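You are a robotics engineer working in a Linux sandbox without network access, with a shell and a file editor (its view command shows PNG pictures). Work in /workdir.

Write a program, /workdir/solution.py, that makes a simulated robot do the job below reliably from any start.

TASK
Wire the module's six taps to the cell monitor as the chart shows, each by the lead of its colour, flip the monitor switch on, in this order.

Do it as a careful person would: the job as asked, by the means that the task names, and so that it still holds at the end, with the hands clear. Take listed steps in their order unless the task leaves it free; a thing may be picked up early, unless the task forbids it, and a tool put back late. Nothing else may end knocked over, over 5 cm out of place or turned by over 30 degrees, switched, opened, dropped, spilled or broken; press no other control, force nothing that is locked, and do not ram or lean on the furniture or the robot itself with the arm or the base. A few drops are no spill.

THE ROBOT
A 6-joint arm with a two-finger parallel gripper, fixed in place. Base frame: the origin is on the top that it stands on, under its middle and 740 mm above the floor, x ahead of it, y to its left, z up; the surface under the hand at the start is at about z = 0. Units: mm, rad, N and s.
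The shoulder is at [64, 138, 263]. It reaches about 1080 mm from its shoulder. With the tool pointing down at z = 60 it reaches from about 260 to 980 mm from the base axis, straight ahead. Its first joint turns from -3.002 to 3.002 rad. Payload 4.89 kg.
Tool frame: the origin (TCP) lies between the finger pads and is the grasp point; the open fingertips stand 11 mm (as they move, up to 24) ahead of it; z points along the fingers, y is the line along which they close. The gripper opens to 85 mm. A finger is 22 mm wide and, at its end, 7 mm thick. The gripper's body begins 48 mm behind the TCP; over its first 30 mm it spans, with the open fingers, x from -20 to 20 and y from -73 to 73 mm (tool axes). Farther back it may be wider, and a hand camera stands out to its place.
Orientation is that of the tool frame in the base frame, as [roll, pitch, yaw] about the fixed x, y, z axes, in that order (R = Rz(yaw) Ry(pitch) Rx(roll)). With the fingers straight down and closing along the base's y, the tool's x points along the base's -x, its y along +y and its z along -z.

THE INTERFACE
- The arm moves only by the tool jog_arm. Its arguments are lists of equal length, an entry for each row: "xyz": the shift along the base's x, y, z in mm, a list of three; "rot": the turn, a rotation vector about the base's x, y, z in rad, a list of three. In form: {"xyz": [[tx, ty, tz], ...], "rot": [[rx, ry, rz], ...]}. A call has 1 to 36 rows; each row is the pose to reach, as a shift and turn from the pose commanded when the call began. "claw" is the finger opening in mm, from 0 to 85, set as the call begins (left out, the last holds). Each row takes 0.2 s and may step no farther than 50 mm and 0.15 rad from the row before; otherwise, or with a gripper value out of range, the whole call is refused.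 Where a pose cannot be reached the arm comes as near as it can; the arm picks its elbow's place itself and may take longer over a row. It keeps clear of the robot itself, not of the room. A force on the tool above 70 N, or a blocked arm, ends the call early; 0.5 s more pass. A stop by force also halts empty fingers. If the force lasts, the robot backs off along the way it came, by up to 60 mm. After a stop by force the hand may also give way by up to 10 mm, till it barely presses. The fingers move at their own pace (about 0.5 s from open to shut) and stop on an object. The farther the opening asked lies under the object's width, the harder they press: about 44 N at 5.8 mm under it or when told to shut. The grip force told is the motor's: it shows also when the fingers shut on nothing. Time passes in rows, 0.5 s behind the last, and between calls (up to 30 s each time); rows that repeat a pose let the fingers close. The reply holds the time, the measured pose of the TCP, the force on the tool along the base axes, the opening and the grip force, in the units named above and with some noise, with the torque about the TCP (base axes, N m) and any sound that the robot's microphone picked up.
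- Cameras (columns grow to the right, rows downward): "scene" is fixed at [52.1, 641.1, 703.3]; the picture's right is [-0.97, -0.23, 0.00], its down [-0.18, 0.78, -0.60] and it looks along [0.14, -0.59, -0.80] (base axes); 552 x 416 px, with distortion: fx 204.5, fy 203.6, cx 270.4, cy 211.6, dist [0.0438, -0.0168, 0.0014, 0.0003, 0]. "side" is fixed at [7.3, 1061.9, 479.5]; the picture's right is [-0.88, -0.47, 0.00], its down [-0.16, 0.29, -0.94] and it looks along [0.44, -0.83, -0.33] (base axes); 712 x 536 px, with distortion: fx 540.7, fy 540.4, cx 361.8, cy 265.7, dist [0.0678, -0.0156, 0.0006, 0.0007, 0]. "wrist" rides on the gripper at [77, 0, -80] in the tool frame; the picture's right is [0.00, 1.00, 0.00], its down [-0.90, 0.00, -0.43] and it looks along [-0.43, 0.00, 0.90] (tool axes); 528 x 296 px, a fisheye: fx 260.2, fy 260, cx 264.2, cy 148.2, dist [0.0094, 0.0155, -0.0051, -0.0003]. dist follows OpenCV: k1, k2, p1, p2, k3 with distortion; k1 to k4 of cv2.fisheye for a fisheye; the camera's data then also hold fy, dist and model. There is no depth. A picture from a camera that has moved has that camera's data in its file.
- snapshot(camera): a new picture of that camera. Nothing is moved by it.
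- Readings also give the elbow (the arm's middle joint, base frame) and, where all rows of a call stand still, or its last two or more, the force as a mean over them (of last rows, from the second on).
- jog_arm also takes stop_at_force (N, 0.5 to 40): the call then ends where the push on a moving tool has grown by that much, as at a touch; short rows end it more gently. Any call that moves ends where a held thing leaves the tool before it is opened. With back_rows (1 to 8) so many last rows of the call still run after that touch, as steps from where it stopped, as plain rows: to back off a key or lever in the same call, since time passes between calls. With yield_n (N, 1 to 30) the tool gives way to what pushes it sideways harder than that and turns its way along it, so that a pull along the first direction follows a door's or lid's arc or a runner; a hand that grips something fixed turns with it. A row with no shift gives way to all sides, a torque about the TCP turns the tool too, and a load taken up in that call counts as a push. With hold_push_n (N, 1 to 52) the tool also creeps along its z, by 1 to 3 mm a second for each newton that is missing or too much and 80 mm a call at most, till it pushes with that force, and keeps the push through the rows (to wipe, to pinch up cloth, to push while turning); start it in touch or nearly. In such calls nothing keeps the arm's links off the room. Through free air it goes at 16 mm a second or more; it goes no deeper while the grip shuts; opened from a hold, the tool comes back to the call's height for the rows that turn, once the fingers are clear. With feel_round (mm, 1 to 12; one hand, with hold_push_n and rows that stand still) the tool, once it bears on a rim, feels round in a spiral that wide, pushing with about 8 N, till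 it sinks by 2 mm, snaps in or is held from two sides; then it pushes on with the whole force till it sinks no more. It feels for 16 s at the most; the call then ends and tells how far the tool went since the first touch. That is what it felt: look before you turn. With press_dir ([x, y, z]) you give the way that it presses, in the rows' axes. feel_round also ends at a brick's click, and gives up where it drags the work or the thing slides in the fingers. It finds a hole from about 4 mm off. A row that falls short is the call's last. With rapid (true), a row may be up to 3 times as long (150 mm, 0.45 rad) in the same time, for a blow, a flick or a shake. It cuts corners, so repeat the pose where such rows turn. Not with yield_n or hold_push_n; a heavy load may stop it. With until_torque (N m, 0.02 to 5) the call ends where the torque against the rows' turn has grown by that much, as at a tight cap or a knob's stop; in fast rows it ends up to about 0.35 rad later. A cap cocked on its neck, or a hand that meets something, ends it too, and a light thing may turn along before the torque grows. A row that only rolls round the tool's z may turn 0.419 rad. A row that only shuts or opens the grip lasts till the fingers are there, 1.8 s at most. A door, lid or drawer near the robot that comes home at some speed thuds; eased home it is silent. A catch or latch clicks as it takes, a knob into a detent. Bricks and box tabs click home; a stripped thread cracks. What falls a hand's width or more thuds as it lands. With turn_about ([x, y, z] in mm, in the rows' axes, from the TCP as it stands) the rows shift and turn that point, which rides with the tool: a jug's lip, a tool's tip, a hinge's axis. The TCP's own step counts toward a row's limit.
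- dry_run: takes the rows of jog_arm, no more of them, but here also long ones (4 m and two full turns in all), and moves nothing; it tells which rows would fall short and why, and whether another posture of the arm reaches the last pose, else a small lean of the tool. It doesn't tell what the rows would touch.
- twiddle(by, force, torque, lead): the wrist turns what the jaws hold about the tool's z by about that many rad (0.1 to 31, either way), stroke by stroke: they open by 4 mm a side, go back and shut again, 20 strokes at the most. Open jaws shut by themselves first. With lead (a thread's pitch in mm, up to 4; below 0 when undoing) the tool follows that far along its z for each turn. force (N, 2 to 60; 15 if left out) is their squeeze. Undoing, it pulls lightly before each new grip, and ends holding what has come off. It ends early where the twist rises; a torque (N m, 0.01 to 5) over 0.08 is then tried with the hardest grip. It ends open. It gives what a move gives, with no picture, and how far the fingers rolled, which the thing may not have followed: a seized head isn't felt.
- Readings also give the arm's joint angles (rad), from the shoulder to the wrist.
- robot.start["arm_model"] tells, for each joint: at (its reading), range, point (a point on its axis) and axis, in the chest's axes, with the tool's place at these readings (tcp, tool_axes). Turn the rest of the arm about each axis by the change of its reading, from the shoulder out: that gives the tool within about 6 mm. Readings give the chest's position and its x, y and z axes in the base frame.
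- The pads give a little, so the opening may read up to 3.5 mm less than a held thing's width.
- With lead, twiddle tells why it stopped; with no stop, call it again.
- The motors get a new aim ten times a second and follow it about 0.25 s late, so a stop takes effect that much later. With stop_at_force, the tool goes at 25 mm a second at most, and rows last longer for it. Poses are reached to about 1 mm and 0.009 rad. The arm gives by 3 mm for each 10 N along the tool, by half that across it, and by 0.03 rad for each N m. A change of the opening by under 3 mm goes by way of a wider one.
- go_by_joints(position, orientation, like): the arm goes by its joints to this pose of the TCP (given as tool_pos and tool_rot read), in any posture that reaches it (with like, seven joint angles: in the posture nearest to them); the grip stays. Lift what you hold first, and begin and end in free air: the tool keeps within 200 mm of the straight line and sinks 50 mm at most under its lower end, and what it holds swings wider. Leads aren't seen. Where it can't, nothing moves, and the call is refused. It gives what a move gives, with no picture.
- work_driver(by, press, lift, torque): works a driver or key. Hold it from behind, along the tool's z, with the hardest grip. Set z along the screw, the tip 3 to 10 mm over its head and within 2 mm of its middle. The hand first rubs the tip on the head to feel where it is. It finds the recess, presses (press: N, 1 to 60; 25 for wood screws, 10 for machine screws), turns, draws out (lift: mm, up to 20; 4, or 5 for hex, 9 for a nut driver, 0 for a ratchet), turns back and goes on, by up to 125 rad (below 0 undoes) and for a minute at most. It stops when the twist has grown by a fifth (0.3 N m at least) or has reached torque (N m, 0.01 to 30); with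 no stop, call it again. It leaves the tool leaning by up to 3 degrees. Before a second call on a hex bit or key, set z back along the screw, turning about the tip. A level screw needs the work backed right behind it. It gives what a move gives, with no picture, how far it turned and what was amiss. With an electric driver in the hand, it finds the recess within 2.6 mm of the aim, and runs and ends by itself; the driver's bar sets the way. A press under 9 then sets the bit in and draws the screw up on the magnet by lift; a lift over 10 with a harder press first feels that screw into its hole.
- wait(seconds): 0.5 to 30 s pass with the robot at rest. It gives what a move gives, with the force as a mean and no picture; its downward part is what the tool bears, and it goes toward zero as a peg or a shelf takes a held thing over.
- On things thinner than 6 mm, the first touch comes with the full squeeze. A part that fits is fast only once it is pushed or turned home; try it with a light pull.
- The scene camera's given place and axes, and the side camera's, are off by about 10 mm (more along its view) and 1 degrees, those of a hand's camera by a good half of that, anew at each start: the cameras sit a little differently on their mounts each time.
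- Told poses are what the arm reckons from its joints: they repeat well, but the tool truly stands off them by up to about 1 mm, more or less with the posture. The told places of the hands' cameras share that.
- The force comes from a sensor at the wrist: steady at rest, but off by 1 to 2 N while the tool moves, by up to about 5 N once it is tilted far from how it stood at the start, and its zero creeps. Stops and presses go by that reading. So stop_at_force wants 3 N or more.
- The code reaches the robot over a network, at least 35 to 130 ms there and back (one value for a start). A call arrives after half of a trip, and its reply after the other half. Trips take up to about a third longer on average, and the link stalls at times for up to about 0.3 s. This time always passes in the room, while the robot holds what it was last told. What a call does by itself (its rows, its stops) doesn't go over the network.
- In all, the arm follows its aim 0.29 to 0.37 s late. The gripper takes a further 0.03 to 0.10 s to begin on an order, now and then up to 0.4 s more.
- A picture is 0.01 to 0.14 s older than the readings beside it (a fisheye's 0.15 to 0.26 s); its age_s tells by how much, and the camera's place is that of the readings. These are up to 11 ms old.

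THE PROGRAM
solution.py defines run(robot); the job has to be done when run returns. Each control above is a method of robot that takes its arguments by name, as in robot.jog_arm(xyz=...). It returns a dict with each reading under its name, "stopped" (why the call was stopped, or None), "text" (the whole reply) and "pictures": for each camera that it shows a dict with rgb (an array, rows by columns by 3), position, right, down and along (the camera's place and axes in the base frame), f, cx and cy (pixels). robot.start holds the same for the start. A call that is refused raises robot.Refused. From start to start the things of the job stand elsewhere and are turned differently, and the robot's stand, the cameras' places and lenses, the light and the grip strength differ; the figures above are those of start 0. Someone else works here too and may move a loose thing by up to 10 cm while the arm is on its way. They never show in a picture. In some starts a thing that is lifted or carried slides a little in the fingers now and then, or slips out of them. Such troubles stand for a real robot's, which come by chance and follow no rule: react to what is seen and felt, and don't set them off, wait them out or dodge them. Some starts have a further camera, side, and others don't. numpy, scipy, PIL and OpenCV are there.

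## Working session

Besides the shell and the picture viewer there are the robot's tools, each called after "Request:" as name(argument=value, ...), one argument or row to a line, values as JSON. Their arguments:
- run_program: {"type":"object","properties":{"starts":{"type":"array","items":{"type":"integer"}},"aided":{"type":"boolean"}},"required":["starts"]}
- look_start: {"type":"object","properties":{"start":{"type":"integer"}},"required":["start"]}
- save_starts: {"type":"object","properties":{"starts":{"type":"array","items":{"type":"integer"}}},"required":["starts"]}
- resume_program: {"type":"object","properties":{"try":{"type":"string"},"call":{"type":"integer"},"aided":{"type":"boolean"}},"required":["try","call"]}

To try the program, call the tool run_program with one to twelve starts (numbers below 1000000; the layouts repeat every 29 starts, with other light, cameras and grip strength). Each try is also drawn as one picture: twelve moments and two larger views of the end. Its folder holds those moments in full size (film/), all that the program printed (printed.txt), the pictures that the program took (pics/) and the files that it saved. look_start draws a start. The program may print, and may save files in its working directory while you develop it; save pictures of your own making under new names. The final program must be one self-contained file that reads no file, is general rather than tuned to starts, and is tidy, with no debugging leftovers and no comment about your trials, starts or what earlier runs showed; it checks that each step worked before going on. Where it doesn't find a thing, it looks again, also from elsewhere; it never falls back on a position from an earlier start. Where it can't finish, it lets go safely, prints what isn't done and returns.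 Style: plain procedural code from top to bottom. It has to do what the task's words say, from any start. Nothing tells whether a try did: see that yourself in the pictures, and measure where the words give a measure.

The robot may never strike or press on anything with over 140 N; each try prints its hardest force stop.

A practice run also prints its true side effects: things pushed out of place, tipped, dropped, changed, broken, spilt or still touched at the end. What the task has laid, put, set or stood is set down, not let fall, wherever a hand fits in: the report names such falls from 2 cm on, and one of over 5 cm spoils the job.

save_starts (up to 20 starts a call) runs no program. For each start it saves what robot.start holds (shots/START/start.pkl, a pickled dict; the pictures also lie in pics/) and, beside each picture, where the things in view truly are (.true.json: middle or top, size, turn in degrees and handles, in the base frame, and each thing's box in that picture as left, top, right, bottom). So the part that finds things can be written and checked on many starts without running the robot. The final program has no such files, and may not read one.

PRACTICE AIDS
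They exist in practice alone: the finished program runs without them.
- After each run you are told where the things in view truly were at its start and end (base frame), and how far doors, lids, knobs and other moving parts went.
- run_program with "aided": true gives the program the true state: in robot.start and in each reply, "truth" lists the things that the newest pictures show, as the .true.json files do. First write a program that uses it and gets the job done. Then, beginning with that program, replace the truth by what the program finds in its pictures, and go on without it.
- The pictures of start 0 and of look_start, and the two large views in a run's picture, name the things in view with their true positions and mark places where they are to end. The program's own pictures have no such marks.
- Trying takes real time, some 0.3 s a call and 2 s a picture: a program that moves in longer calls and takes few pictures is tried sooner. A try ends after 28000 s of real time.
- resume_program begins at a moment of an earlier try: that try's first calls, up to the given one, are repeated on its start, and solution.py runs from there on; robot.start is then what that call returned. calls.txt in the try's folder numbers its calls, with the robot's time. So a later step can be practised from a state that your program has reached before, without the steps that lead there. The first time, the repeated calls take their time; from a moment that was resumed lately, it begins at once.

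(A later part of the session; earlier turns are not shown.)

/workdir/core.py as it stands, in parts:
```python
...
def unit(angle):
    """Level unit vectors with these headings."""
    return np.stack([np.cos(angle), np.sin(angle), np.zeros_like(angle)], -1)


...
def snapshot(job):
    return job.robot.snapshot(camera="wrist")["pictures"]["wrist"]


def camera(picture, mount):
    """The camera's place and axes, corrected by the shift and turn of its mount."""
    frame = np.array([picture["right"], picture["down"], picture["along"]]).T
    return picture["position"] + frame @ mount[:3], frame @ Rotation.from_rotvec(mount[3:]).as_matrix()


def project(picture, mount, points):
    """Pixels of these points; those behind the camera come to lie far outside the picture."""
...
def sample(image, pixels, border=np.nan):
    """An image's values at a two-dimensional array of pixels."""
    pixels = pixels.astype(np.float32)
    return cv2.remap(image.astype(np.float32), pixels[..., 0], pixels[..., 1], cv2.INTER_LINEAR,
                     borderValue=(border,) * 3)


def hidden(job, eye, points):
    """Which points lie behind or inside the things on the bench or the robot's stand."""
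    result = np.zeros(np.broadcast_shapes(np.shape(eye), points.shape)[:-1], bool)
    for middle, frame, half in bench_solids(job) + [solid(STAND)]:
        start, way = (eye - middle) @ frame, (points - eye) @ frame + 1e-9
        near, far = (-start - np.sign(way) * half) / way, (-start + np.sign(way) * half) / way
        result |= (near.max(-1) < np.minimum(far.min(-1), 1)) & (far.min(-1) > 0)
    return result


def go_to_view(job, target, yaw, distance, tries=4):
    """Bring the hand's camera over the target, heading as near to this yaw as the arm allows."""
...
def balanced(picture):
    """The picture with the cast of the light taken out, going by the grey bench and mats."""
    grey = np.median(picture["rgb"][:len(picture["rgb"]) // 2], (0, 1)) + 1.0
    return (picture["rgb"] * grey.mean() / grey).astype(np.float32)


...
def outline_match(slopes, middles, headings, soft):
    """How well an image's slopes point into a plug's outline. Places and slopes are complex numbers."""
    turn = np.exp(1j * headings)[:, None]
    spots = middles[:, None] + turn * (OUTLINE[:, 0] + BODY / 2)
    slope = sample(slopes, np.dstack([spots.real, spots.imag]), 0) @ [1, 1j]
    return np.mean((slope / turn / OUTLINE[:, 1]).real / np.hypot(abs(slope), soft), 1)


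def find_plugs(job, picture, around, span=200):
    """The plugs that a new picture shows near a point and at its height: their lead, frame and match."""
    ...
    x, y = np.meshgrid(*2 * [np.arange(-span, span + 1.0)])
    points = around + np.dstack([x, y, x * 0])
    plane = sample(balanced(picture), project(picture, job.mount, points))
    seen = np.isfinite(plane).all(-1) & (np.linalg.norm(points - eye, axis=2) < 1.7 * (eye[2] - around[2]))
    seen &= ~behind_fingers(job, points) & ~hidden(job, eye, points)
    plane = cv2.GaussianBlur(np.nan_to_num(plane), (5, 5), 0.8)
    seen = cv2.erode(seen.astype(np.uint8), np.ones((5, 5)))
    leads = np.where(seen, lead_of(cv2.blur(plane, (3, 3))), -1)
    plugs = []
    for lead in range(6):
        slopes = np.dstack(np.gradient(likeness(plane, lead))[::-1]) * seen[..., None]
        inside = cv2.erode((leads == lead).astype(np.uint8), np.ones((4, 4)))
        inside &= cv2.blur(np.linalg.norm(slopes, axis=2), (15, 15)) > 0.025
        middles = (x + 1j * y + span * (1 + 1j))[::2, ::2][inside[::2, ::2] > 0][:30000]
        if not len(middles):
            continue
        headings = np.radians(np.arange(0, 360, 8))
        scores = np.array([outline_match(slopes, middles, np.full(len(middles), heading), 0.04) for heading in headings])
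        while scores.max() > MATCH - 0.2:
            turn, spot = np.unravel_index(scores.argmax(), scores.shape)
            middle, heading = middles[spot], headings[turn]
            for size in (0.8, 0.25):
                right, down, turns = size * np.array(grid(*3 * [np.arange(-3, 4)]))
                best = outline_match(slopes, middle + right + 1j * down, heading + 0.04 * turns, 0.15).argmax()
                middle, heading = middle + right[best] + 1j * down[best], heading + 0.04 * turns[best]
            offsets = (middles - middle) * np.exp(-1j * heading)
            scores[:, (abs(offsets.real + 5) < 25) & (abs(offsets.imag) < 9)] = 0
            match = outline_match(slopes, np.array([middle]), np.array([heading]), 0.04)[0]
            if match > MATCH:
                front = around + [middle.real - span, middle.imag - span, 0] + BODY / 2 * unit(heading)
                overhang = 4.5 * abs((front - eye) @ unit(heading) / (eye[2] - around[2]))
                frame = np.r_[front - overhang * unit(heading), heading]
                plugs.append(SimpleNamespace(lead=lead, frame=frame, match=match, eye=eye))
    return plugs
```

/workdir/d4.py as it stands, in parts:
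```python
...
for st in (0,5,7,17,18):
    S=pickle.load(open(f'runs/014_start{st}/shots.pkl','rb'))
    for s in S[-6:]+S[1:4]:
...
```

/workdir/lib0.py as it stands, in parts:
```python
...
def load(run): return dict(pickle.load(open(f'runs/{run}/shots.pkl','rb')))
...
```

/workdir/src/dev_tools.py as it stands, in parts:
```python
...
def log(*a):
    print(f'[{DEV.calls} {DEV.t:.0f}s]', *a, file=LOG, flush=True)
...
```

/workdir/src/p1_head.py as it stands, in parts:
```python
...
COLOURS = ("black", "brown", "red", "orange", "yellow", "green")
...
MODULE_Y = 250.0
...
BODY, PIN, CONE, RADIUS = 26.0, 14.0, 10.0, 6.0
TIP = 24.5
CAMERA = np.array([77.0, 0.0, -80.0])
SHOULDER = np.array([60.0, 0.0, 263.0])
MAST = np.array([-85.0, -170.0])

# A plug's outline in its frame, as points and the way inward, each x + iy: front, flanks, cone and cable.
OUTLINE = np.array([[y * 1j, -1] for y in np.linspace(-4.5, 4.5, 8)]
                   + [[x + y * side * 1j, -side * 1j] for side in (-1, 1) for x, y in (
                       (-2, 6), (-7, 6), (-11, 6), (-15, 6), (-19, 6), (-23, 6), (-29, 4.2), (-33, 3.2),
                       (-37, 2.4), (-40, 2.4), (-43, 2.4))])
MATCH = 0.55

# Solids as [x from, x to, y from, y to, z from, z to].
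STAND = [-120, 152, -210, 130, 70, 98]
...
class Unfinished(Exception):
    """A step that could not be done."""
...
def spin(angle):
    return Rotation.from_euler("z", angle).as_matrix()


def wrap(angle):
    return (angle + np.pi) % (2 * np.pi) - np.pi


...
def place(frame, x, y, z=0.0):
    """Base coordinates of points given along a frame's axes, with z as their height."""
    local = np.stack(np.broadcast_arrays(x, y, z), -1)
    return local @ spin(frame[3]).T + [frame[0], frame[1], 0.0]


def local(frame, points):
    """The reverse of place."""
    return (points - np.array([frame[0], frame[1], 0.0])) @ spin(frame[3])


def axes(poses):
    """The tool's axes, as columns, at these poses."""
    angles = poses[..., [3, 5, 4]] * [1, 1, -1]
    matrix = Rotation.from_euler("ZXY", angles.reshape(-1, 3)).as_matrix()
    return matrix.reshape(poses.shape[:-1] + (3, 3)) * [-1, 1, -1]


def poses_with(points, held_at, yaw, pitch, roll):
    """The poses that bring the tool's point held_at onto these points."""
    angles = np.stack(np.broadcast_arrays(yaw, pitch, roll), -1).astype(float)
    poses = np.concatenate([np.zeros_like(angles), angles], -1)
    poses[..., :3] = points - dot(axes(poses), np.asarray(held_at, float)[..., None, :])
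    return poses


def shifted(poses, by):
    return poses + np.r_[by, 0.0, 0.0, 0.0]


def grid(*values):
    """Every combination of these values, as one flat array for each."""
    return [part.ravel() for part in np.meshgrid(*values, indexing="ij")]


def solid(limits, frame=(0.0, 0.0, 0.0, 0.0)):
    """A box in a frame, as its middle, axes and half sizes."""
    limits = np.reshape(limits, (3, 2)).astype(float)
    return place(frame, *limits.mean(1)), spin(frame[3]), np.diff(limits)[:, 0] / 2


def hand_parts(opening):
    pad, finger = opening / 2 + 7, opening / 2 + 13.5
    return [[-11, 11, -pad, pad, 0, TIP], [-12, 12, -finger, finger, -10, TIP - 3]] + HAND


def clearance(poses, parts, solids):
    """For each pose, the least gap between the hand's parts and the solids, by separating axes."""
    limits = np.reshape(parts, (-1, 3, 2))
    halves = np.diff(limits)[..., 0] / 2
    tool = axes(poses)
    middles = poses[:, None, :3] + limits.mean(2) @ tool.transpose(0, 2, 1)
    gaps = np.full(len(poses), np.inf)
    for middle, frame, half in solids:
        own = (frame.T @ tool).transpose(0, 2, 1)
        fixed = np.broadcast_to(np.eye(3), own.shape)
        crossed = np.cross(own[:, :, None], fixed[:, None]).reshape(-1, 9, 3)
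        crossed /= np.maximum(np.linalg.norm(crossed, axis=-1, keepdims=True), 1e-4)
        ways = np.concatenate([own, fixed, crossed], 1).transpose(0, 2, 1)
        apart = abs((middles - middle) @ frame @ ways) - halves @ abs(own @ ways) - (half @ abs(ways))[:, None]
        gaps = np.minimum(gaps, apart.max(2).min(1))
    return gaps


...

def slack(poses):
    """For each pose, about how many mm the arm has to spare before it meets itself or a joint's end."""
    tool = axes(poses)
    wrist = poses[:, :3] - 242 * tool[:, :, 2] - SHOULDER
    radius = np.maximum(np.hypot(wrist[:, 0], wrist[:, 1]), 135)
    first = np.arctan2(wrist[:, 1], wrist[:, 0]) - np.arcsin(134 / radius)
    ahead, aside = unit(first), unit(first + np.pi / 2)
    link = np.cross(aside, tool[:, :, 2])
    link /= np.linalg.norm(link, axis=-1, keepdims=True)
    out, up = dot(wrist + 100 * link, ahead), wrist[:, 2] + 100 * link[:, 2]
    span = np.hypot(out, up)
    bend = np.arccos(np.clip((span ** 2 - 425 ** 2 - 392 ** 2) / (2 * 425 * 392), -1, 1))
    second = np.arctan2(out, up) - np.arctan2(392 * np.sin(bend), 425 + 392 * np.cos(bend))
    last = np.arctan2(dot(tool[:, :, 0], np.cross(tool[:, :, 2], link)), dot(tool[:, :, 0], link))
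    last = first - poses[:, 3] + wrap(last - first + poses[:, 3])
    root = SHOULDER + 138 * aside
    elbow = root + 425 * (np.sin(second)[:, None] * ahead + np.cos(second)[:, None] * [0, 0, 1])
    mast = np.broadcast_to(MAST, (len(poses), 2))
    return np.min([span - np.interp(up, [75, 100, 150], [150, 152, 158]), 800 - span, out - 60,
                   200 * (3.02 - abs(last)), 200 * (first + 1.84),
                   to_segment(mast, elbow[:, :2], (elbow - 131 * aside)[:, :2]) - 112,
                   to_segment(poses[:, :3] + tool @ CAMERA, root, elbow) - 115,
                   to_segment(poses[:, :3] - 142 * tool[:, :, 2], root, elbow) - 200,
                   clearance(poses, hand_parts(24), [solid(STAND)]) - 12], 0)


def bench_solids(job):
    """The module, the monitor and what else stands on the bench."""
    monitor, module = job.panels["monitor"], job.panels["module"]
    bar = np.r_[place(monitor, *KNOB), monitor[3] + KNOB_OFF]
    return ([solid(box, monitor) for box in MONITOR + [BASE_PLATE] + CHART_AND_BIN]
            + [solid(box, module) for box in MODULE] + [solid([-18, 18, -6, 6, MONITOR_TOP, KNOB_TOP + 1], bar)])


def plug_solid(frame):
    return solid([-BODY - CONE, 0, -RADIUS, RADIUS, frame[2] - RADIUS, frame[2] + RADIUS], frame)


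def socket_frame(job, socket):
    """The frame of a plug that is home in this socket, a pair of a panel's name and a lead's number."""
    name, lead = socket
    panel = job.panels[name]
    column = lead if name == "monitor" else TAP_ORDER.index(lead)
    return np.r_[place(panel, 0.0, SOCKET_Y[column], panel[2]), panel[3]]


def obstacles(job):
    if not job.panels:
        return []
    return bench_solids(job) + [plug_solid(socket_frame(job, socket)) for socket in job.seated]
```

```bash
cd /workdir && cat > d6.py <<'E'
import pickle,core,sys,glob,time
from core import *
from PIL import Image
ims=[]
for st,k in ((0,-6),(0,-1),(5,-4),(17,-3),(7,-5),(7,-3),(18,-4),(5,-3)):
    S=pickle.load(open(f'runs/014_start{st}/shots.pkl','rb')); s=S[k]
    pic=s['pic']; job=SimpleNamespace(mount=S[-1]['mount'],panels=S[-1]['panels'],pose=s['pose'],opening=s['opening'])
    eye,fr=camera(pic,job.mount); c=eye+fr[:,2]*(14-eye[2])/fr[2,2]; around=np.r_[c[:2],14.]; span=220
    x, y = np.meshgrid(*2 * [np.arange(-span, span + 1.0)])
    points = around + np.dstack([x, y, x * 0])
    g = np.ascontiguousarray(np.nan_to_num(sample(balanced(pic), project(pic, job.mount, points))).clip(0,255).astype(np.uint8))
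    for p in find_plugs(job,pic,around,span):
        if p.match>float(sys.argv[1]):
            a=p.frame[:2]-around[:2]+span; b=a-26*unit(p.frame[3])[:2]
            cv2.line(g,tuple(a.astype(int)),tuple(b.astype(int)),(0,255,255),1); cv2.putText(g,f'{p.lead}:{p.match*100:.0f}',tuple(a.astype(int)),0,.35,(0,0,255))
    ims.append(g)
Image.fromarray(np.vstack([np.hstack(ims[:4]),np.hstack(ims[4:])])).save('a.png')
E
python d6.py 0.7
```

```text
(no output)
```

View /workdir/a.png

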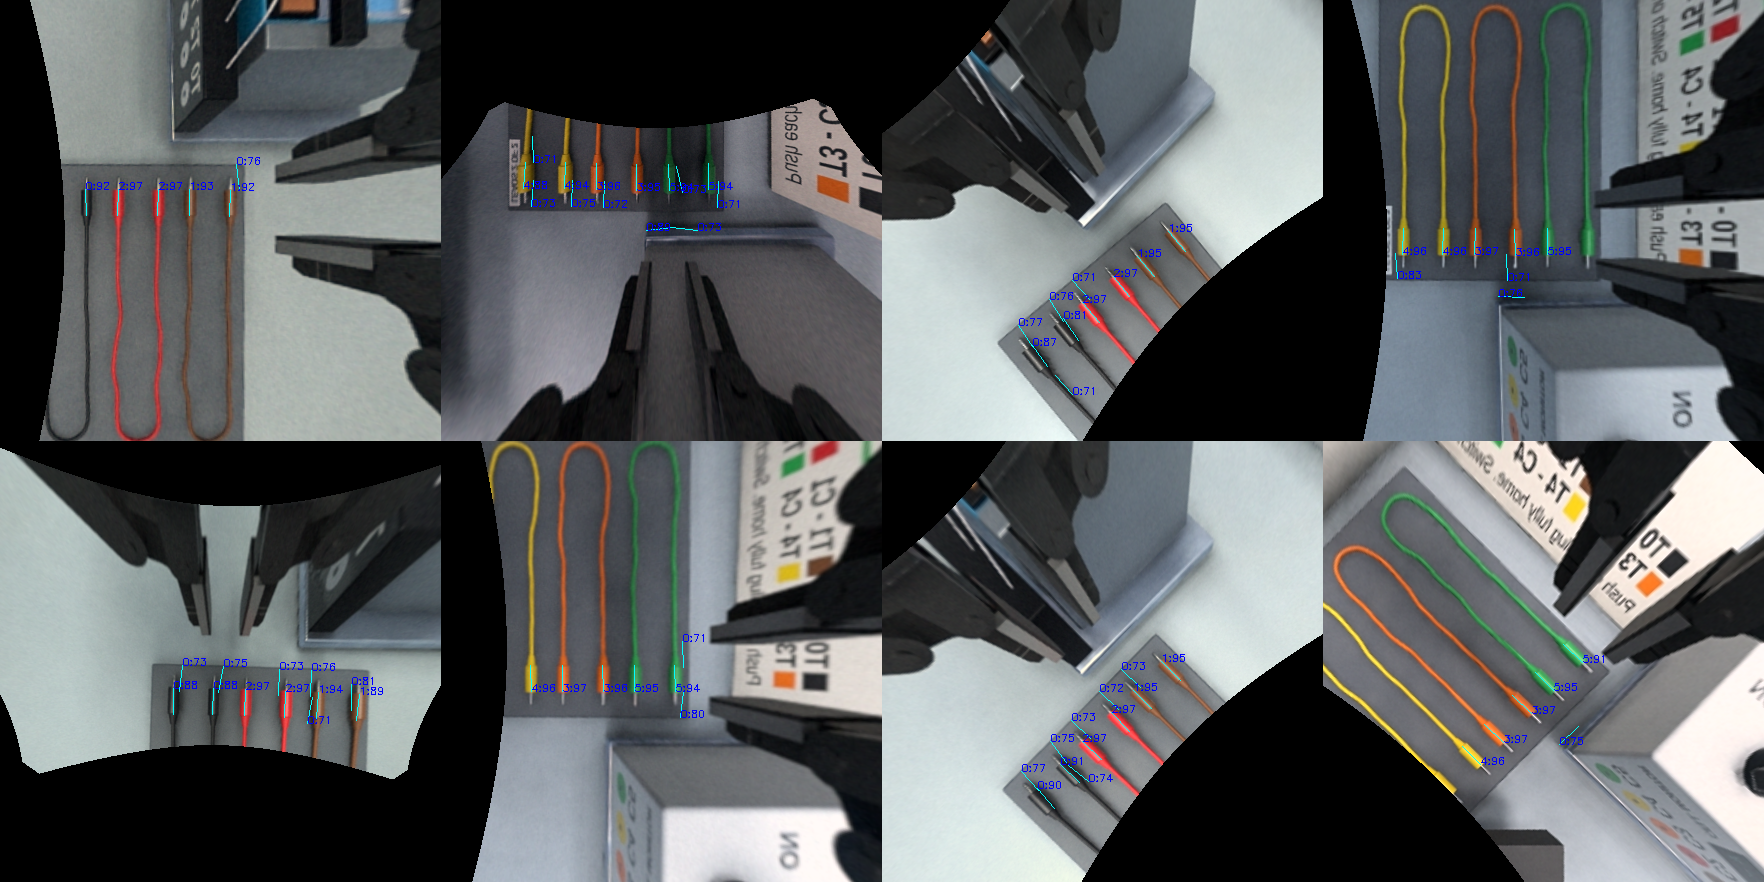

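```bash
cd /workdir && python - <<'E'
s=open('/workdir/src/p5_plugs.py').read()
s=s.replace('''    return np.mean((slope / turn / OUTLINE[:, 1]).real / np.hypot(abs(slope), soft), 1)
''','''    inward = (slope / turn / OUTLINE[:, 1]).real / np.hypot(abs(slope), soft)
    parts = inward.reshape(len(middles), -1, 6).mean(2)
    return (parts.mean(1) + parts.min(1)) / 2
''')
s=s.replace("heading), 0.04) for","heading), SOFT) for").replace("np.array([heading]), 0.04)","np.array([heading]), SOFT)").replace("heading + 0.04 * turns, 0.15)","heading + 0.04 * turns, 0.2)")
open('/workdir/src/p5_plugs.py','w').write(s)
s=open('/workdir/src/p1_head.py').read()
s=s.replace("np.linspace(-4.5, 4.5, 8)","np.linspace(-4.5, 4.5, 6)").replace("""(-29, 4.2), (-33, 3.2),
                       (-37, 2.4), (-40, 2.4), (-43, 2.4))])""","""(-29, 4.2), (-32, 3.5),
                       (-35, 2.7), (-38, 2.4), (-41, 2.4), (-44, 2.4))])""").replace("MATCH = 0.55","MATCH = 0.5\nSOFT = 0.08")
open('/workdir/src/p1_head.py','w').write(s)
E
cat src/p[1-5]_*.py > core.py && python d4.py
```

```text
black 34 [ 0.74 -0.05  1.01  0.14] [0.07 1.53 2.7  2.2 ] 0.5565526158838536 [3.36 7.22 7.78]
brown 45 [ 0.79 -1.06  0.6   1.18] [0.06 1.85 0.87 1.16] 0.5895587172682181 [6.67 2.08 4.09]
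red 47 [ 0.9  -0.84  0.54  0.67] [0.04 2.29 0.86 1.09] 0.8004322700583688 [6.37 2.34 2.83]
orange 38 [ 0.9  -0.91 -0.51 -0.31] [0.04 1.61 1.07 1.13] 0.8292041802191131 [4.65 2.82 2.59]
yellow 33 [ 0.85 -1.3  -0.51  0.41] [0.08 1.71 1.61 1.89] 0.615929534760609 [5.47 6.36 5.09]
36 [('FALSE-black 0.77 43', 17, (20, -180)), ('FALSE-black 0.74 43', 0, (20, -180)), ('FALSE-black 0.71 42', 18, (20, -180)), ('FALSE-black 0.67 42', 5, (20, -180)), ('FALSE-black 0.63 84', 0, (-30, -190)), ('FALSE-black 0.61 24', 17, (-30, -190)), ('FALSE-black 0.60 23', 5, (-80, -180)), ('FALSE-black 0.58 12', 5, (-80, 430)), ('FALSE-black 0.57 21', 17, (20, -180)), ('FALSE-black 0.56 18', 18, (20, -180)), ('FALSE-black 0.56 60', 17, (-80, -180)), ('FALSE-black 0.56 42', 0, None)]
0:0.82(-1.5,0.1,-1) 0:0.76(-1.2,0.1,-0) 0:0.73(-1.2,-0.7,-2) 0:0.74(-1.5,6.4,4) 0:0.83(-1.3,0.2,-2) 5:0.80(0.2,0.0,-1) 5:0.78(0.7,-0.0,-1) 5:0.76(0.6,1.3,0) 5:0.70(0.3,6.8,3) 5:0.60(0.3,7.2,5) 7:0.76(2.4,0.6,-1) 7:0.74(1.3,0.5,1) 7:0.72(1.6,0.1,0) 7:0.76(2.0,-0.3,-2) 7:0.70(1.3,5.4,3) 17:0.83(1.9,-0.4,-0) 17:0.88(1.6,-0.9,0) 17:0.87(1.9,-0.8,-0) 17:0.79(1.6,-2.0,-2) 17:0.75(1.5,-1.8,-2) 17:0.56(0.7,6.8,8) 18:0.76(-2.2,-0.4,-1) 18:0.76(-1.2,0.2,-2) 18:0.77(-2.1,1.2,-1) 18:0.80(-1.9,0.5,-2) 18:0.75(-3.4,7.0,2) 0.5206408500671387
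```

```bash
cd /workdir && python - <<'E'
s=open('/workdir/src/p1_head.py').read()
s=s.replace("MATCH = 0.5\n","MATCH = 0.55\n")
s=s.replace("TIP = 24.5\n","TIP = 24.5\nMAT = 8.0\nHOVER = 75.0\n")
open('/workdir/src/p1_head.py','w').write(s)
s=open('/workdir/src/p3_see.py').read()
s=s.replace("in bench_solids(job) + [solid(STAND)]:","in obstacles(job) + [solid(STAND)]:")
open('/workdir/src/p3_see.py','w').write(s)
s=open('/workdir/src/p5_plugs.py').read()
s=s.replace('''    plugs = []
    for lead in range(6):''','''    rough = np.linalg.norm(np.gradient(np.log(plane + 20), axis=(0, 1)), axis=0).max(-1) > 0.06
    job.grounds = job.grounds[-7:] + [(around[:2] - span, np.where(seen, rough, np.nan))]
    plugs = []
    for lead in range(6):''')
s+='''def roughness(job, points):
    """1 where the latest pictures show an edge or a cable, 0 where the ground is plain."""
    result = np.full(points.shape[:-1], 0.1)
    for corner, rough in job.grounds:
        values = sample(rough, points[..., :2] - corner)
        result = np.where(np.isfinite(values), values, result)
    return result


def look_for_plugs(job, around):
    """Take a picture, note the loose plugs in it and return them."""
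    plugs = find_plugs(job, snapshot(job), np.r_[around[:2], MAT + RADIUS])
    job.loose = plugs + [old for old in job.loose if sum(plug.lead == old.lead for plug in plugs) < 2
                         and all(np.linalg.norm(plug.frame[:2] - old.frame[:2]) > 15 for plug in plugs)]
    return plugs


def search(job, lead, wanted):
    """Look where the lead was last seen, then all round, till that many of its loose plugs show."""
    monitor = job.panels["monitor"]
    last = [plug.frame[:3] - 15 * unit(plug.frame[3]) for plug in job.loose if plug.lead == lead][:2]
    spots = place(monitor, *np.transpose(SEARCH_SPOTS), MAT + RADIUS)
    if last:
        spots = np.r_[[np.mean(last, 0)], spots[np.argsort(np.linalg.norm(spots - last[0], axis=1))]]
    for spot in spots:
        side = np.sign(local(monitor, spot)[1] - MODULE_Y / 2)
        if not go_to_view(job, spot, monitor[3] - side * np.pi / 3, 250):
            continue
        plugs = [plug for plug in look_for_plugs(job, spot) if plug.lead == lead]
        if 0 < len(plugs) < wanted and go_to_view(job, plugs[0].frame[:3], plugs[0].frame[3], 290):
            plugs = [plug for plug in look_for_plugs(job, plugs[0].frame) if plug.lead == lead]
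        if plugs:
            return sorted(plugs, key=lambda plug: -plug.match)[:wanted]
    raise Unfinished(f"a plug of the {COLOURS[lead]} lead was not found")


'''
open('/workdir/src/p5_plugs.py','w').write(s)
s=open('/workdir/src/p1_head.py').read()
s=s.replace("# Solids as","""# Where to look for the leads, in the monitor's frame.
SEARCH_SPOTS = [(-40, 440), (-40, -190), (-110, 330), (-110, 130), (-110, -70), (-40, 580), (-40, -330),
                (-200, 440), (-200, -190), (100, 480), (-240, 130)]

# Solids as""")
open('/workdir/src/p1_head.py','w').write(s)
E
cat > src/p6_plan.py <<'E'
# ---------------------------------------------------------------- planning how to hold a plug

def lowest(pitch, roll, opening):
    """How far the lowest corner of the fingertips lies below the TCP."""
    return (11 * abs(np.sin(pitch)) + TIP * np.cos(pitch)) * np.cos(roll) + (opening / 2 + 7) * abs(np.sin(roll))


def grip_point(pitch, roll, opening):
    """The point of the tool on the axis of a lying plug, with the fingertips just off the ground."""
    x = 11 * np.sin(pitch)
    below = (lowest(pitch, roll, opening) + 0.7 - RADIUS) / np.cos(roll)
    return np.stack([x, x * 0, (below - x * np.sin(pitch)) / np.cos(pitch)], -1)


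def along_plug(pitch):
    """The way that a held plug points, in the tool's axes."""
    return np.stack([-np.cos(pitch), pitch * 0, np.sin(pitch)], -1)


def backed(poses, distance):
    """Poses drawn back along the fingers."""
    return np.concatenate([poses[..., :3] - distance * axes(poses)[..., 2], poses[..., 3:]], -1)


def seat_poses(job, socket, front, pitch):
    """For each hold, given by the tool's point at the plug's front, the best pose with it home, and its cost."""
    home = socket_frame(job, socket)
    hold, roll = grid(np.arange(len(pitch)), np.radians(np.arange(-36, 37, 3)))
    poses = poses_with(home[:3], front[hold], home[3], pitch[hold], roll)
    before = shifted(poses, -(PIN + 8) * unit(home[3]))
    spare = np.min([slack(poses), slack(before), slack(backed(poses, 30)), slack(backed(before, 30))], 0)
    gap = clearance(poses, hand_parts(18), obstacles(job))
    cost = 4 * abs(roll) + np.interp(gap, [0, 2, 4], [8, 2, 0]) + np.interp(spare, [0, 4, 12], [4, 1, 0])
    cost = np.where((gap > 0) & (spare > 0), cost, np.inf).reshape(len(pitch), -1)
    return poses.reshape(len(pitch), -1, 6)[np.arange(len(pitch)), cost.argmin(1)], cost.min(1)


def grasps(job, plug, socket, shun=()):
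    """Ways to take up a lying plug, best first. Those that don't allow it into the socket come last."""
    pitches, depths = grid(np.radians([0, -3, 3, 7, 12, 18, 24, 30, 38, -10, -20, -30, -40]), [13, 16, 19, 22, 24, 26])
    fronts = grip_point(pitches, 0.0, 20) + depths[:, None] * along_plug(pitches)
    seat_cost = np.minimum(seat_poses(job, socket, fronts, pitches)[1], 100)
    hold, skew, roll, half_turns = grid(np.arange(len(pitches)), np.radians([0, -12, 12, -25, 25, -40, 40]),
                                        np.radians([0, -4, 4, -8, 8]), np.arange(-2, 3))
    pitch, depth, opening = pitches[hold], depths[hold], 20 + 28 * abs(np.tan(skew))
    yaw = job.panels["monitor"][3] + wrap(plug.frame[3] - job.panels["monitor"][3]) + skew + np.pi * half_turns
    point = grip_point(pitch, roll, opening)
    poses = poses_with(plug.frame[:3] - depth[:, None] * unit(plug.frame[3]), point, yaw, pitch, roll)
    spare = np.min([slack(shifted(poses, [0, 0, -MAT])), slack(backed(poses, HOVER))], 0)
    cost = (np.where(half_turns % 2, 100, seat_cost[hold]) + 3 * abs(half_turns) + 4 * abs(pitch) + 8 * abs(skew)
            + 20 * abs(roll) + np.interp(depth, [13, 16, 22, 24, 26], [0.3, 0, 0.6, 1.2, 3])
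            + np.interp(spare, [0, 4, 15], [4, 1, 0]))
    for pose in shun:
        cost += 6 * ((np.linalg.norm(poses[:, :3] - pose[:3], axis=1) < 5) & (abs(poses[:, 3] - pose[3]) < 0.1))
    order = np.flatnonzero((spare > 0) & (point[:, 2] + point[:, 0] * np.tan(pitch) < TIP + 6))
    order = order[np.argsort(cost[order])][:2000]
    others = [plug_solid(other.frame) for other in job.loose if np.linalg.norm(other.frame[:2] - plug.frame[:2]) > 9
              and np.linalg.norm(other.frame[:2] - plug.frame[:2]) < 100]
    for width in np.unique(opening[order]):
        some = order[opening[order] == width]
        cost[some] += np.interp(clearance(poses[some], hand_parts(width), obstacles(job)), [0, 1, 5], [1e3, 4, 0])
        cost[some] += np.interp(clearance(poses[some], hand_parts(width)[:1], others), [-4, 0, 3], [12, 3, 0])
        x, y = grid(np.arange(-10, 11, 2), np.outer([-1, 1], width / 2 + np.array([1, 3, 5, 7])))
        tips = poses[some, None, :3] + np.c_[x, y, x * 0 + TIP] @ axes(poses[some]).transpose(0, 2, 1)
        cost[some] += 15 * roughness(job, tips).mean(1)
    return [SimpleNamespace(pose=poses[k], point=point[k], depth=depth[k], opening=opening[k], cost=cost[k],
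                            sense=-1 if half_turns[k] % 2 else 1, fits=cost[k] < 100)
            for k in order[np.argsort(cost[order])][:60] if cost[k] < 500]


E
cat src/p[1-6]_*.py > core.py && cat > d7.py <<'E'
import pickle,core,sys,glob,time
from core import *
np.set_printoptions(suppress=True,precision=1,linewidth=200)
LAY={'0':(60,0,0),'2':(60,-50,0),'7':(60,-150,0),'4':(60,550,0),'m':(42,-8,-45),'18':(42,42,-45),'3':(42,208,45)}
X={0:(220,260),2:(292,332),1:(364,404),4:(220,260),3:(292,332),5:(364,404)}
def setup(k,dx=0):
    jx,jy,yaw=LAY[k]; yaw=np.radians(yaw)
    o=np.r_[60,0,0]+spin(yaw)@np.r_[342+dx-jx,-jy,50]
    mon=np.r_[o,yaw]
    return SimpleNamespace(panels={'monitor':mon,'module':np.r_[place(mon,0.,250.,50.),yaw]},seated=[],loose=[],grounds=[],opening=20,mount=np.zeros(6))
def plugs(job):
    mon=job.panels['monitor']
    return {(l,i):SimpleNamespace(lead=l,frame=np.r_[place(mon,X[l][i]-342.,413. if l<3 else -163.,14.),mon[3]+(-1 if l<3 else 1)*np.pi/2]) for l in range(6) for i in (0,1)}
if __name__=='__main__':
  for k in LAY:
    job=setup(k); P=plugs(job); print('layout',k,job.panels['monitor'])
    line=''
    for l in range(6):
        for i,name in zip((1,0),('module','monitor') if l<3 else ('monitor','module')):
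            job.loose=list(P.values()); p=P.pop((l,i)); t=time.time()
            G=grasps(job,p,(name,l)); dt=time.time()-t
            if G:
                g=G[0]; pose,c=seat_poses(job,(name,l),(g.point+g.depth*along_plug(g.pose[4]))[None],g.pose[4:5])
                line+=f" {'T' if name=='module' else 'C'}{l}:{g.cost:.0f}[d{g.depth} y{np.degrees(g.pose[3]-p.frame[3]):.0f} p{np.degrees(g.pose[4]):.0f} r{np.degrees(g.pose[5]):.0f}|{np.degrees(pose[0,5]):.0f}]"
            else: line+=f' {name}{l}:NONE'
            job.seated.append((name,l))
    print(line,f'{dt:.1f}s')
E
python d7.py
```

```text
layout 0 [342.   0.  50.   0.]
 T0:2[d19 y0 p3 r0|0] C0:4[d22 y0 p3 r0|-24] T1:2[d19 y0 p3 r0|0] C1:10[d26 y0 p-3 r0|-21] T2:2[d19 y0 p3 r0|0] C2:102[d16 y0 p0 r0|-36] C3:9[d19 y0 p7 r0|36] T3:2[d19 y0 p3 r0|0] C4:5[d19 y0 p7 r0|30] T4:8[d19 y0 p7 r8|0] C5:5[d22 y0 p3 r-4|18] T5:3[d24 y0 p0 r0|0] 0.3s
layout 2 [342.  50.  50.   0.]
 T0:2[d19 y0 p3 r0|0] C0:3[d22 y0 p3 r0|-12] T1:2[d19 y0 p3 r0|0] C1:5[d22 y0 p0 r0|-15] T2:2[d19 y0 p3 r0|0] C2:8[d22 y0 p0 r0|-21] C3:14[d26 y0 p-3 r0|-24] T3:3[d19 y0 p12 r0|0] C4:17[d26 y-12 p3 r8|36] T4:9[d19 y12 p18 r8|0] C5:6[d22 y0 p3 r-4|30] T5:2[d19 y0 p7 r0|0] 0.3s
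layout 7 [342. 150.  50.   0.]
 T0:2[d19 y0 p3 r0|0] C0:2[d19 y0 p7 r0|0] T1:2[d19 y0 p3 r0|0] C1:2[d19 y0 p7 r0|0] T2:2[d19 y0 p3 r0|0] C2:3[d22 y0 p3 r0|-3] C3:5[d22 y0 p3 r4|-12] T3:5[d22 y0 p30 r0|0] C4:105[d16 y0 p38 r0|-36] T4:10[d22 y12 p38 r8|0] C5:103[d16 y0 p0 r-4|-36] T5:2[d19 y0 p7 r0|0] 0.3s
layout 4 [ 342. -550.   50.    0.]
 T0:8[d24 y0 p-10 r-8|0] C0:108[d16 y12 p-20 r-8|-36] T1:2[d19 y0 p3 r0|0] C1:2[d19 y0 p7 r0|0] T2:2[d22 y0 p0 r0|0] C2:6[d24 y0 p0 r-8|0] C3:3[d22 y0 p3 r0|0] T3:4[d19 y-12 p3 r0|0] C4:4[d19 y-12 p7 r0|0] T4:4[d19 y-12 p3 r0|0] C5:4[d19 y0 p7 r-4|0] T5:2[d19 y0 p7 r0|0] 0.3s
layout m [ 277.8 -206.5   50.    -0.8]
 T0:2[d19 y0 p3 r0|0] C0:3[d22 y0 p3 r0|-15] T1:2[d19 y0 p3 r0|0] C1:5[d22 y0 p0 r0|-18] T2:2[d19 y0 p3 r0|0] C2:9[d26 y0 p-3 r0|-18] C3:16[d26 y0 p-3 r0|-24] T3:4[d22 y0 p0 r4|0] C4:12[d22 y12 p0 r8|21] module4:NONE C5:5[d24 y0 p0 r-4|12] T5:2[d22 y0 p3 r0|0] 0.3s
layout 18 [ 242.4 -241.8   50.    -0.8]
 T0:2[d19 y0 p3 r0|0] C0:4[d24 y0 p0 r0|-24] T1:2[d19 y0 p3 r0|0] C1:5[d24 y0 p0 r0|27] T2:2[d19 y0 p3 r0|0] C2:5[d24 y0 p0 r0|21] C3:9[d22 y0 p0 r4|9] T3:8[d24 y0 p-10 r8|0] C4:106[d16 y0 p-20 r8|-36] T4:114[d22 y-40 p-30 r8|-36] C5:4[d24 y0 p0 r-4|3] T5:4[d24 y0 p0 r0|-3] 0.3s
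layout 3 [419.2  65.1  50.    0.8]
 T0:2[d19 y0 p0 r0|0] C0:3[d22 y0 p3 r0|6] T1:4[d24 y0 p-10 r0|0] C1:2[d22 y0 p3 r0|0] T2:2[d22 y0 p-3 r0|0] C2:2[d19 y0 p7 r0|0] C3:2[d19 y0 p7 r0|0] T3:4[d24 y0 p-10 r0|0] C4:2[d19 y0 p7 r0|0] T4:5[d22 y-12 p-3 r0|-6] C5:4[d19 y0 p7 r-4|0] T5:4[d24 y0 p0 r0|18] 0.3s
```

```bash
cd /workdir && cat > d8.py <<'E'
from d7 import *
import sys
def table(k,l,opening=18,back=30,pre=8,seated=True,dx=0):
    job=setup(k,dx); job.seated=[('monitor',j) for j in range(l)] if seated else []
    home=socket_frame(job,('monitor',l))
    pitch,depth,roll=grid(np.radians(np.arange(-12,41,2)),[16,19,22,24,26],np.radians(np.arange(-60,61,2)))
    front=grip_point(pitch,0.,20)+depth[:,None]*along_plug(pitch)
    poses=poses_with(home[:3],front,home[3],pitch,roll); before=shifted(poses,-(PIN+pre)*unit(home[3]))
    spare=np.min([slack(poses),slack(before),slack(backed(poses,back)),slack(backed(before,back))],0)
    gap=clearance(poses,hand_parts(opening),obstacles(job))
    m=np.minimum(spare/2,gap); out=''
    for sg in (-1,1):
        b=np.argmax(np.where(roll*sg>=0,m,-99)); out+=f' [p{np.degrees(pitch[b]):.0f} d{depth[b]} r{np.degrees(roll[b]):.0f} sp{spare[b]:.0f} g{gap[b]:.1f}]'
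    return out
if __name__=='__main__':
  for k,ls in (('0',(1,2,3)),('2',(2,3,4,5)),('7',(4,5)),('m',(2,3))):
    for l in ls: print(k,l,table(k,l),'|',table(k,l,15,0,3),'|',table(k,l,15,0,3,False))
E
python d8.py; cat kin.py | head -60
```

```text
0 1  [p-2 d24 r-20 sp3 g1.7] [p-12 d16 r0 sp33 g0.0] |  [p-2 d26 r-20 sp6 g3.3] [p-12 d16 r0 sp38 g0.0] |  [p8 d26 r-42 sp24 g12.5] [p-12 d16 r0 sp38 g0.0]
0 2  [p-12 d16 r0 sp29 g0.0] [p-12 d16 r0 sp29 g0.0] |  [p-2 d24 r-28 sp5 g0.9] [p16 d26 r60 sp3 g0.9] |  [p-2 d26 r-30 sp7 g3.0] [p16 d26 r60 sp3 g0.9]
0 3  [p-12 d19 r0 sp25 g0.0] [p4 d26 r34 sp5 g2.5] |  [p-12 d19 r0 sp30 g0.0] [p6 d22 r34 sp7 g2.5] |  [p20 d19 r-60 sp3 g1.4] [p6 d22 r34 sp7 g2.5]
2 2  [p-2 d26 r-18 sp6 g2.3] [p-12 d16 r0 sp37 g0.0] |  [p-2 d26 r-18 sp11 g3.4] [p-12 d16 r0 sp42 g0.0] |  [p2 d26 r-28 sp19 g8.5] [p-12 d16 r0 sp42 g0.0]
2 3  [p-2 d24 r-24 sp1 g0.6] [p-12 d19 r0 sp27 g0.0] |  [p-2 d26 r-24 sp4 g2.1] [p-12 d19 r0 sp32 g0.0] |  [p0 d24 r-30 sp10 g4.5] [p-12 d19 r0 sp32 g0.0]
2 4  [p0 d16 r-60 sp40 g0.0] [p6 d24 r52 sp22 g10.6] |  [p0 d16 r-60 sp45 g0.0] [p6 d26 r52 sp25 g12.6] |  [p20 d19 r-60 sp3 g1.4] [p6 d26 r52 sp25 g12.6]
2 5  [p0 d16 r-60 sp40 g0.0] [p6 d26 r42 sp22 g11.9] |  [p0 d16 r-60 sp45 g0.0] [p6 d26 r44 sp27 g12.6] |  [p20 d19 r-60 sp3 g1.4] [p6 d26 r42 sp27 g12.6]
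7 4  [p-2 d26 r-12 sp11 g3.6] [p0 d24 r60 sp11 g4.5] |  [p0 d26 r-14 sp12 g4.7] [p0 d26 r60 sp14 g6.5] |  [p6 d26 r-28 sp28 g11.5] [p0 d26 r60 sp14 g6.5]
7 5  [p2 d26 r-24 sp2 g0.6] [p0 d26 r60 sp21 g8.0] |  [p4 d24 r-26 sp5 g1.5] [p2 d26 r60 sp20 g9.4] |  [p4 d24 r-30 sp16 g7.8] [p2 d26 r60 sp20 g9.4]
m 2  [p-2 d26 r-20 sp5 g1.8] [p-2 d26 r24 sp5 g1.9] |  [p-2 d26 r-18 sp7 g3.4] [p-2 d26 r22 sp7 g3.1] |  [p22 d26 r-60 sp25 g10.9] [p-2 d26 r22 sp7 g3.1]
m 3  [p-2 d24 r-26 sp1 g0.0] [p-4 d26 r8 sp2 g1.3] |  [p-2 d26 r-26 sp4 g1.5] [p-4 d26 r6 sp5 g1.5] |  [p22 d22 r-60 sp15 g6.9] [p-4 d26 r6 sp5 g1.5]
import numpy as np,pickle
from scipy.spatial.transform import Rotation as Rot
def zero_model(m):
    P=np.array(m['point'],float);A=np.array(m['axis'],float);q=np.array(m['at'])
    tcp=np.array(m['tcp'],float);T=np.array(m['tool_axes'],float).T
    for i in range(7):
        if not A[i].any(): continue
        R=Rot.from_rotvec(-q[i]*A[i]/np.linalg.norm(A[i])).as_matrix()
        P[i+1:]=(P[i+1:]-P[i])@R.T+P[i];A[i+1:]=A[i+1:]@R.T
        tcp=R@(tcp-P[i])+P[i];T=R@T
    return P,A,tcp,T
if __name__=='__main__':
  for s in (0,3,7,17):
    d=pickle.load(open(f'shots/{s}/start.pkl','rb'))
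    P,A,t,T=zero_model(d['arm_model']);np.set_printoptions(suppress=True,precision=3,linewidth=200)
    print(np.c_[P,A],t,T.ravel(),d['arm_model']['range'])
def ik(p,R,s=1):
    z=R[:,2];W=p-242*z;dx=W[0]-60;r=np.hypot(dx,W[1])
    if r<135: return None
    q1=np.arctan2(W[1],dx)-np.arcsin(134/r)
    e=np.array([np.cos(q1),np.sin(q1),0]);l=np.array([-e[1],e[0],0])
    q6=s*np.arccos(z@l);a=np.cross(l,z)/np.sin(q6);u=-a
    w1=W-100*u;rad=(w1-[60,0,0])@e;h=w1[2]-263;d=np.hypot(rad,h)
    c=(d*d-425**2-392**2)/(2*425*392)
    if abs(c)>1: return None
    q4=np.arccos(c);q2=np.arctan2(rad,h)-np.arctan2(392*np.sin(q4),425+392*c)
    phi=np.arctan2(-u[2],u@e);q5=q2+q4-phi
    q5=(q5+1.3)%(2*np.pi)-1.3
    q7=np.arctan2(R[:,0]@np.cross(z,a),R[:,0]@a)
    return np.array([q1,q2,0,q4,q5,q6,q7]),rad,h,W,e,l,u
def hand(yaw,pitch=0,roll=0):
    return (Rot.from_euler('z',yaw)*Rot.from_euler('x',roll)*Rot.from_euler('y',-pitch)).as_matrix()@np.diag([-1.,1,-1])
```

```bash
cd /workdir && python - <<'E'
s=open('/workdir/src/p1_head.py').read()
s=s.replace('''        crossed = np.cross(own[:, :, None], fixed[:, None]).reshape(-1, 9, 3)
        crossed /= np.maximum(np.linalg.norm(crossed, axis=-1, keepdims=True), 1e-4)
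''','''        crossed = np.cross(own[:, :, None], fixed[:, None]).reshape(-1, 9, 3) + 1e-9
        crossed /= np.linalg.norm(crossed, axis=-1, keepdims=True)
''')
s=s.replace("return solid([-BODY - CONE, 0, -RADIUS, RADIUS, frame[2] - RADIUS, frame[2] + RADIUS], frame)","return solid([-BODY - CONE / 2, 0, -5, 5, frame[2] - 4.5, frame[2] + 4.5], frame)")
open('/workdir/src/p1_head.py','w').write(s)
E
cat src/p[1-6]_*.py > core.py && cat > d9.py <<'E'
from d7 import *
import d8
for k,ls in (('0',(1,2,3)),('2',(2,3)),('7',(4,5)),('m',(2,3))):
    for l in ls: print(k,l,d8.table(k,l,16,15,5))
import inspect
src=inspect.getsource(core.slack).replace('return np.min([','return np.array([').replace('- 12], 0)','- 12])').replace('def slack','def parts'); exec(src,core.__dict__)
for k,key in (('m',(4,0)),('18',(4,0)),('18',(4,1)),('4',(0,0))):
    job=setup(k); p=plugs(job)[key]; print(k,key,p.frame*[1,1,1,57.3])
    skew,pitch,roll,depth,ht=grid(np.radians(np.arange(-90,91,10)),np.radians(np.arange(-50,51,5)),np.radians(np.arange(-20,21,4)),[8,16,24],np.arange(-2,3))
    op=20+28*np.minimum(abs(np.tan(skew)),1.5)
    poses=poses_with(p.frame[:3]-depth[:,None]*unit(p.frame[3]),grip_point(pitch,roll,op),p.frame[3]+skew+np.pi*ht,pitch,roll)
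    A=np.minimum(core.parts(poses),core.parts(backed(poses,40))); sp=A.min(0)
    for lim in ((30,8),(45,8),(45,12),(45,20),(60,8),(90,8)):
        ok=(abs(skew)<=np.radians(lim[0])+.01)&(abs(roll)<=np.radians(lim[1])+.01); b=np.argmax(np.where(ok,sp,-999))
        print('  ',lim,np.degrees([skew[b],pitch[b],roll[b]]),depth[b],ht[b],A[:,b].round())
E
python d9.py
```

```text
0 1  [p-2 d26 r-22 sp8 g3.7] [p-2 d24 r34 sp0 g-0.5]
0 2  [p-2 d26 r-30 sp5 g1.4] [p-4 d26 r22 sp0 g-0.3]
0 3  [p-4 d26 r-32 sp-1 g-1.3] [p4 d26 r34 sp7 g2.5]
2 2  [p0 d24 r-22 sp11 g3.7] [p-6 d26 r0 sp-1 g-0.3]
2 3  [p-2 d26 r-26 sp6 g2.6] [p16 d22 r60 sp-4 g-1.5]
7 4  [p0 d26 r-16 sp15 g5.1] [p0 d26 r60 sp11 g6.5]
7 5  [p4 d22 r-26 sp5 g2.6] [p2 d26 r60 sp18 g9.4]
m 2  [p-2 d26 r-20 sp8 g3.3] [p-2 d26 r22 sp5 g3.1]
m 3  [p-2 d26 r-28 sp5 g2.0] [p-4 d26 r8 sp5 g1.3]
m (4, 0) [  76.3 -235.5   14.    45. ]
   (30, 8) [ 30. -30.  -8.] 8 -1 [115. 508. 203. 601. -15.   2. 122. 118.  15.]
   (45, 8) [ 40. -35.  -8.] 8 -1 [138. 483. 226. 589.  -1.   0. 136. 134.  21.]
   (45, 12) [ 40. -30. -12.] 8 -1 [118. 503. 206. 599.   7.  12. 131. 125.  19.]
   (45, 20) [ 40. -25. -20.] 16 -1 [111. 512. 199. 578.  24.  24. 136. 127.  24.]
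   (60, 8) [ 60. -50.  -8.] 8 -1 [198. 418. 288. 575.  32.  23. 175. 172.  26.]
   (90, 8) [ 70. -50.  -8.] 24 -1 [195. 422. 285. 555.  41.  33. 189. 177.  29.]
18 (4, 0) [  40.9 -270.8   14.    45. ]
   (30, 8) [-30. -25.   8.] 24 0 [ 22. 621. 112. 188.  14.   4. 240.  92.   0.]
   (45, 8) [-40. -25.   8.] 24 0 [ 42. 597. 132. 228.  15.   6. 241. 107.   6.]
   (45, 12) [-40. -25.  12.] 24 0 [ 61. 574. 151. 232.  19.  11. 252. 121.  11.]
   (45, 20) [-40. -30.  20.] 24 0 [101. 528. 191. 251.  37.  25. 274. 146.  22.]
   (60, 8) [-60. -50.   8.] 24 0 [133. 492. 221. 377.  63.  59. 252. 167.  23.]
   (90, 8) [-90. -50.  -8.] 24 0 [178. 442. 268. 500.  49.  43. 224. 186.  42.]
18 (4, 1) [  69.2 -299.1   14.    45. ]
   (30, 8) [-30. -30.   8.] 24 0 [ 62. 580. 151. 223.  48.  39. 263. 128.  27.]
   (45, 8) [-40. -30.   8.] 24 0 [ 84. 553. 174. 263.  48.  36. 265. 143.  34.]
   (45, 12) [-40. -35.  12.] 24 0 [106. 527. 196. 277.  61.  49. 275. 157.  37.]
   (45, 20) [-40. -35.  20.] 24 0 [143. 486. 233. 280.  63.  51. 295. 177.  48.]
   (60, 8) [-60. -50.   8.] 24 0 [174. 450. 263. 394.  77.  74. 271. 194.  52.]
   (90, 8) [-90. -50.  -8.] 16 0 [215. 405. 305. 515.  65.  62. 238. 208.  64.]
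4 (0, 0) [ 220. -137.   14.  -90.]
   (30, 8) [ 30. -50.  -8.] 8 0 [166. 451. 256. 592. 140. 118. 125. 134.  27.]
   (45, 8) [-40. -50.   8.] 8 1 [ 38. 584. 126. 368. 283. 216. 185.  92.  38.]
   (45, 12) [-40. -50.  12.] 8 1 [ 52. 569. 141. 365. 282. 214. 194.  98.  43.]
   (45, 20) [-40. -35.  20.] 24 1 [ 52. 569. 141. 317. 253. 156. 195.  86.  45.]
   (60, 8) [ 60. -50.   8.] 8 0 [169. 447. 259. 521. 168. 143. 152. 141.  49.]
   (90, 8) [-90. -40.   0.] 8 1 [ 86. 534. 176. 475. 213. 147. 149. 104.  57.]
```

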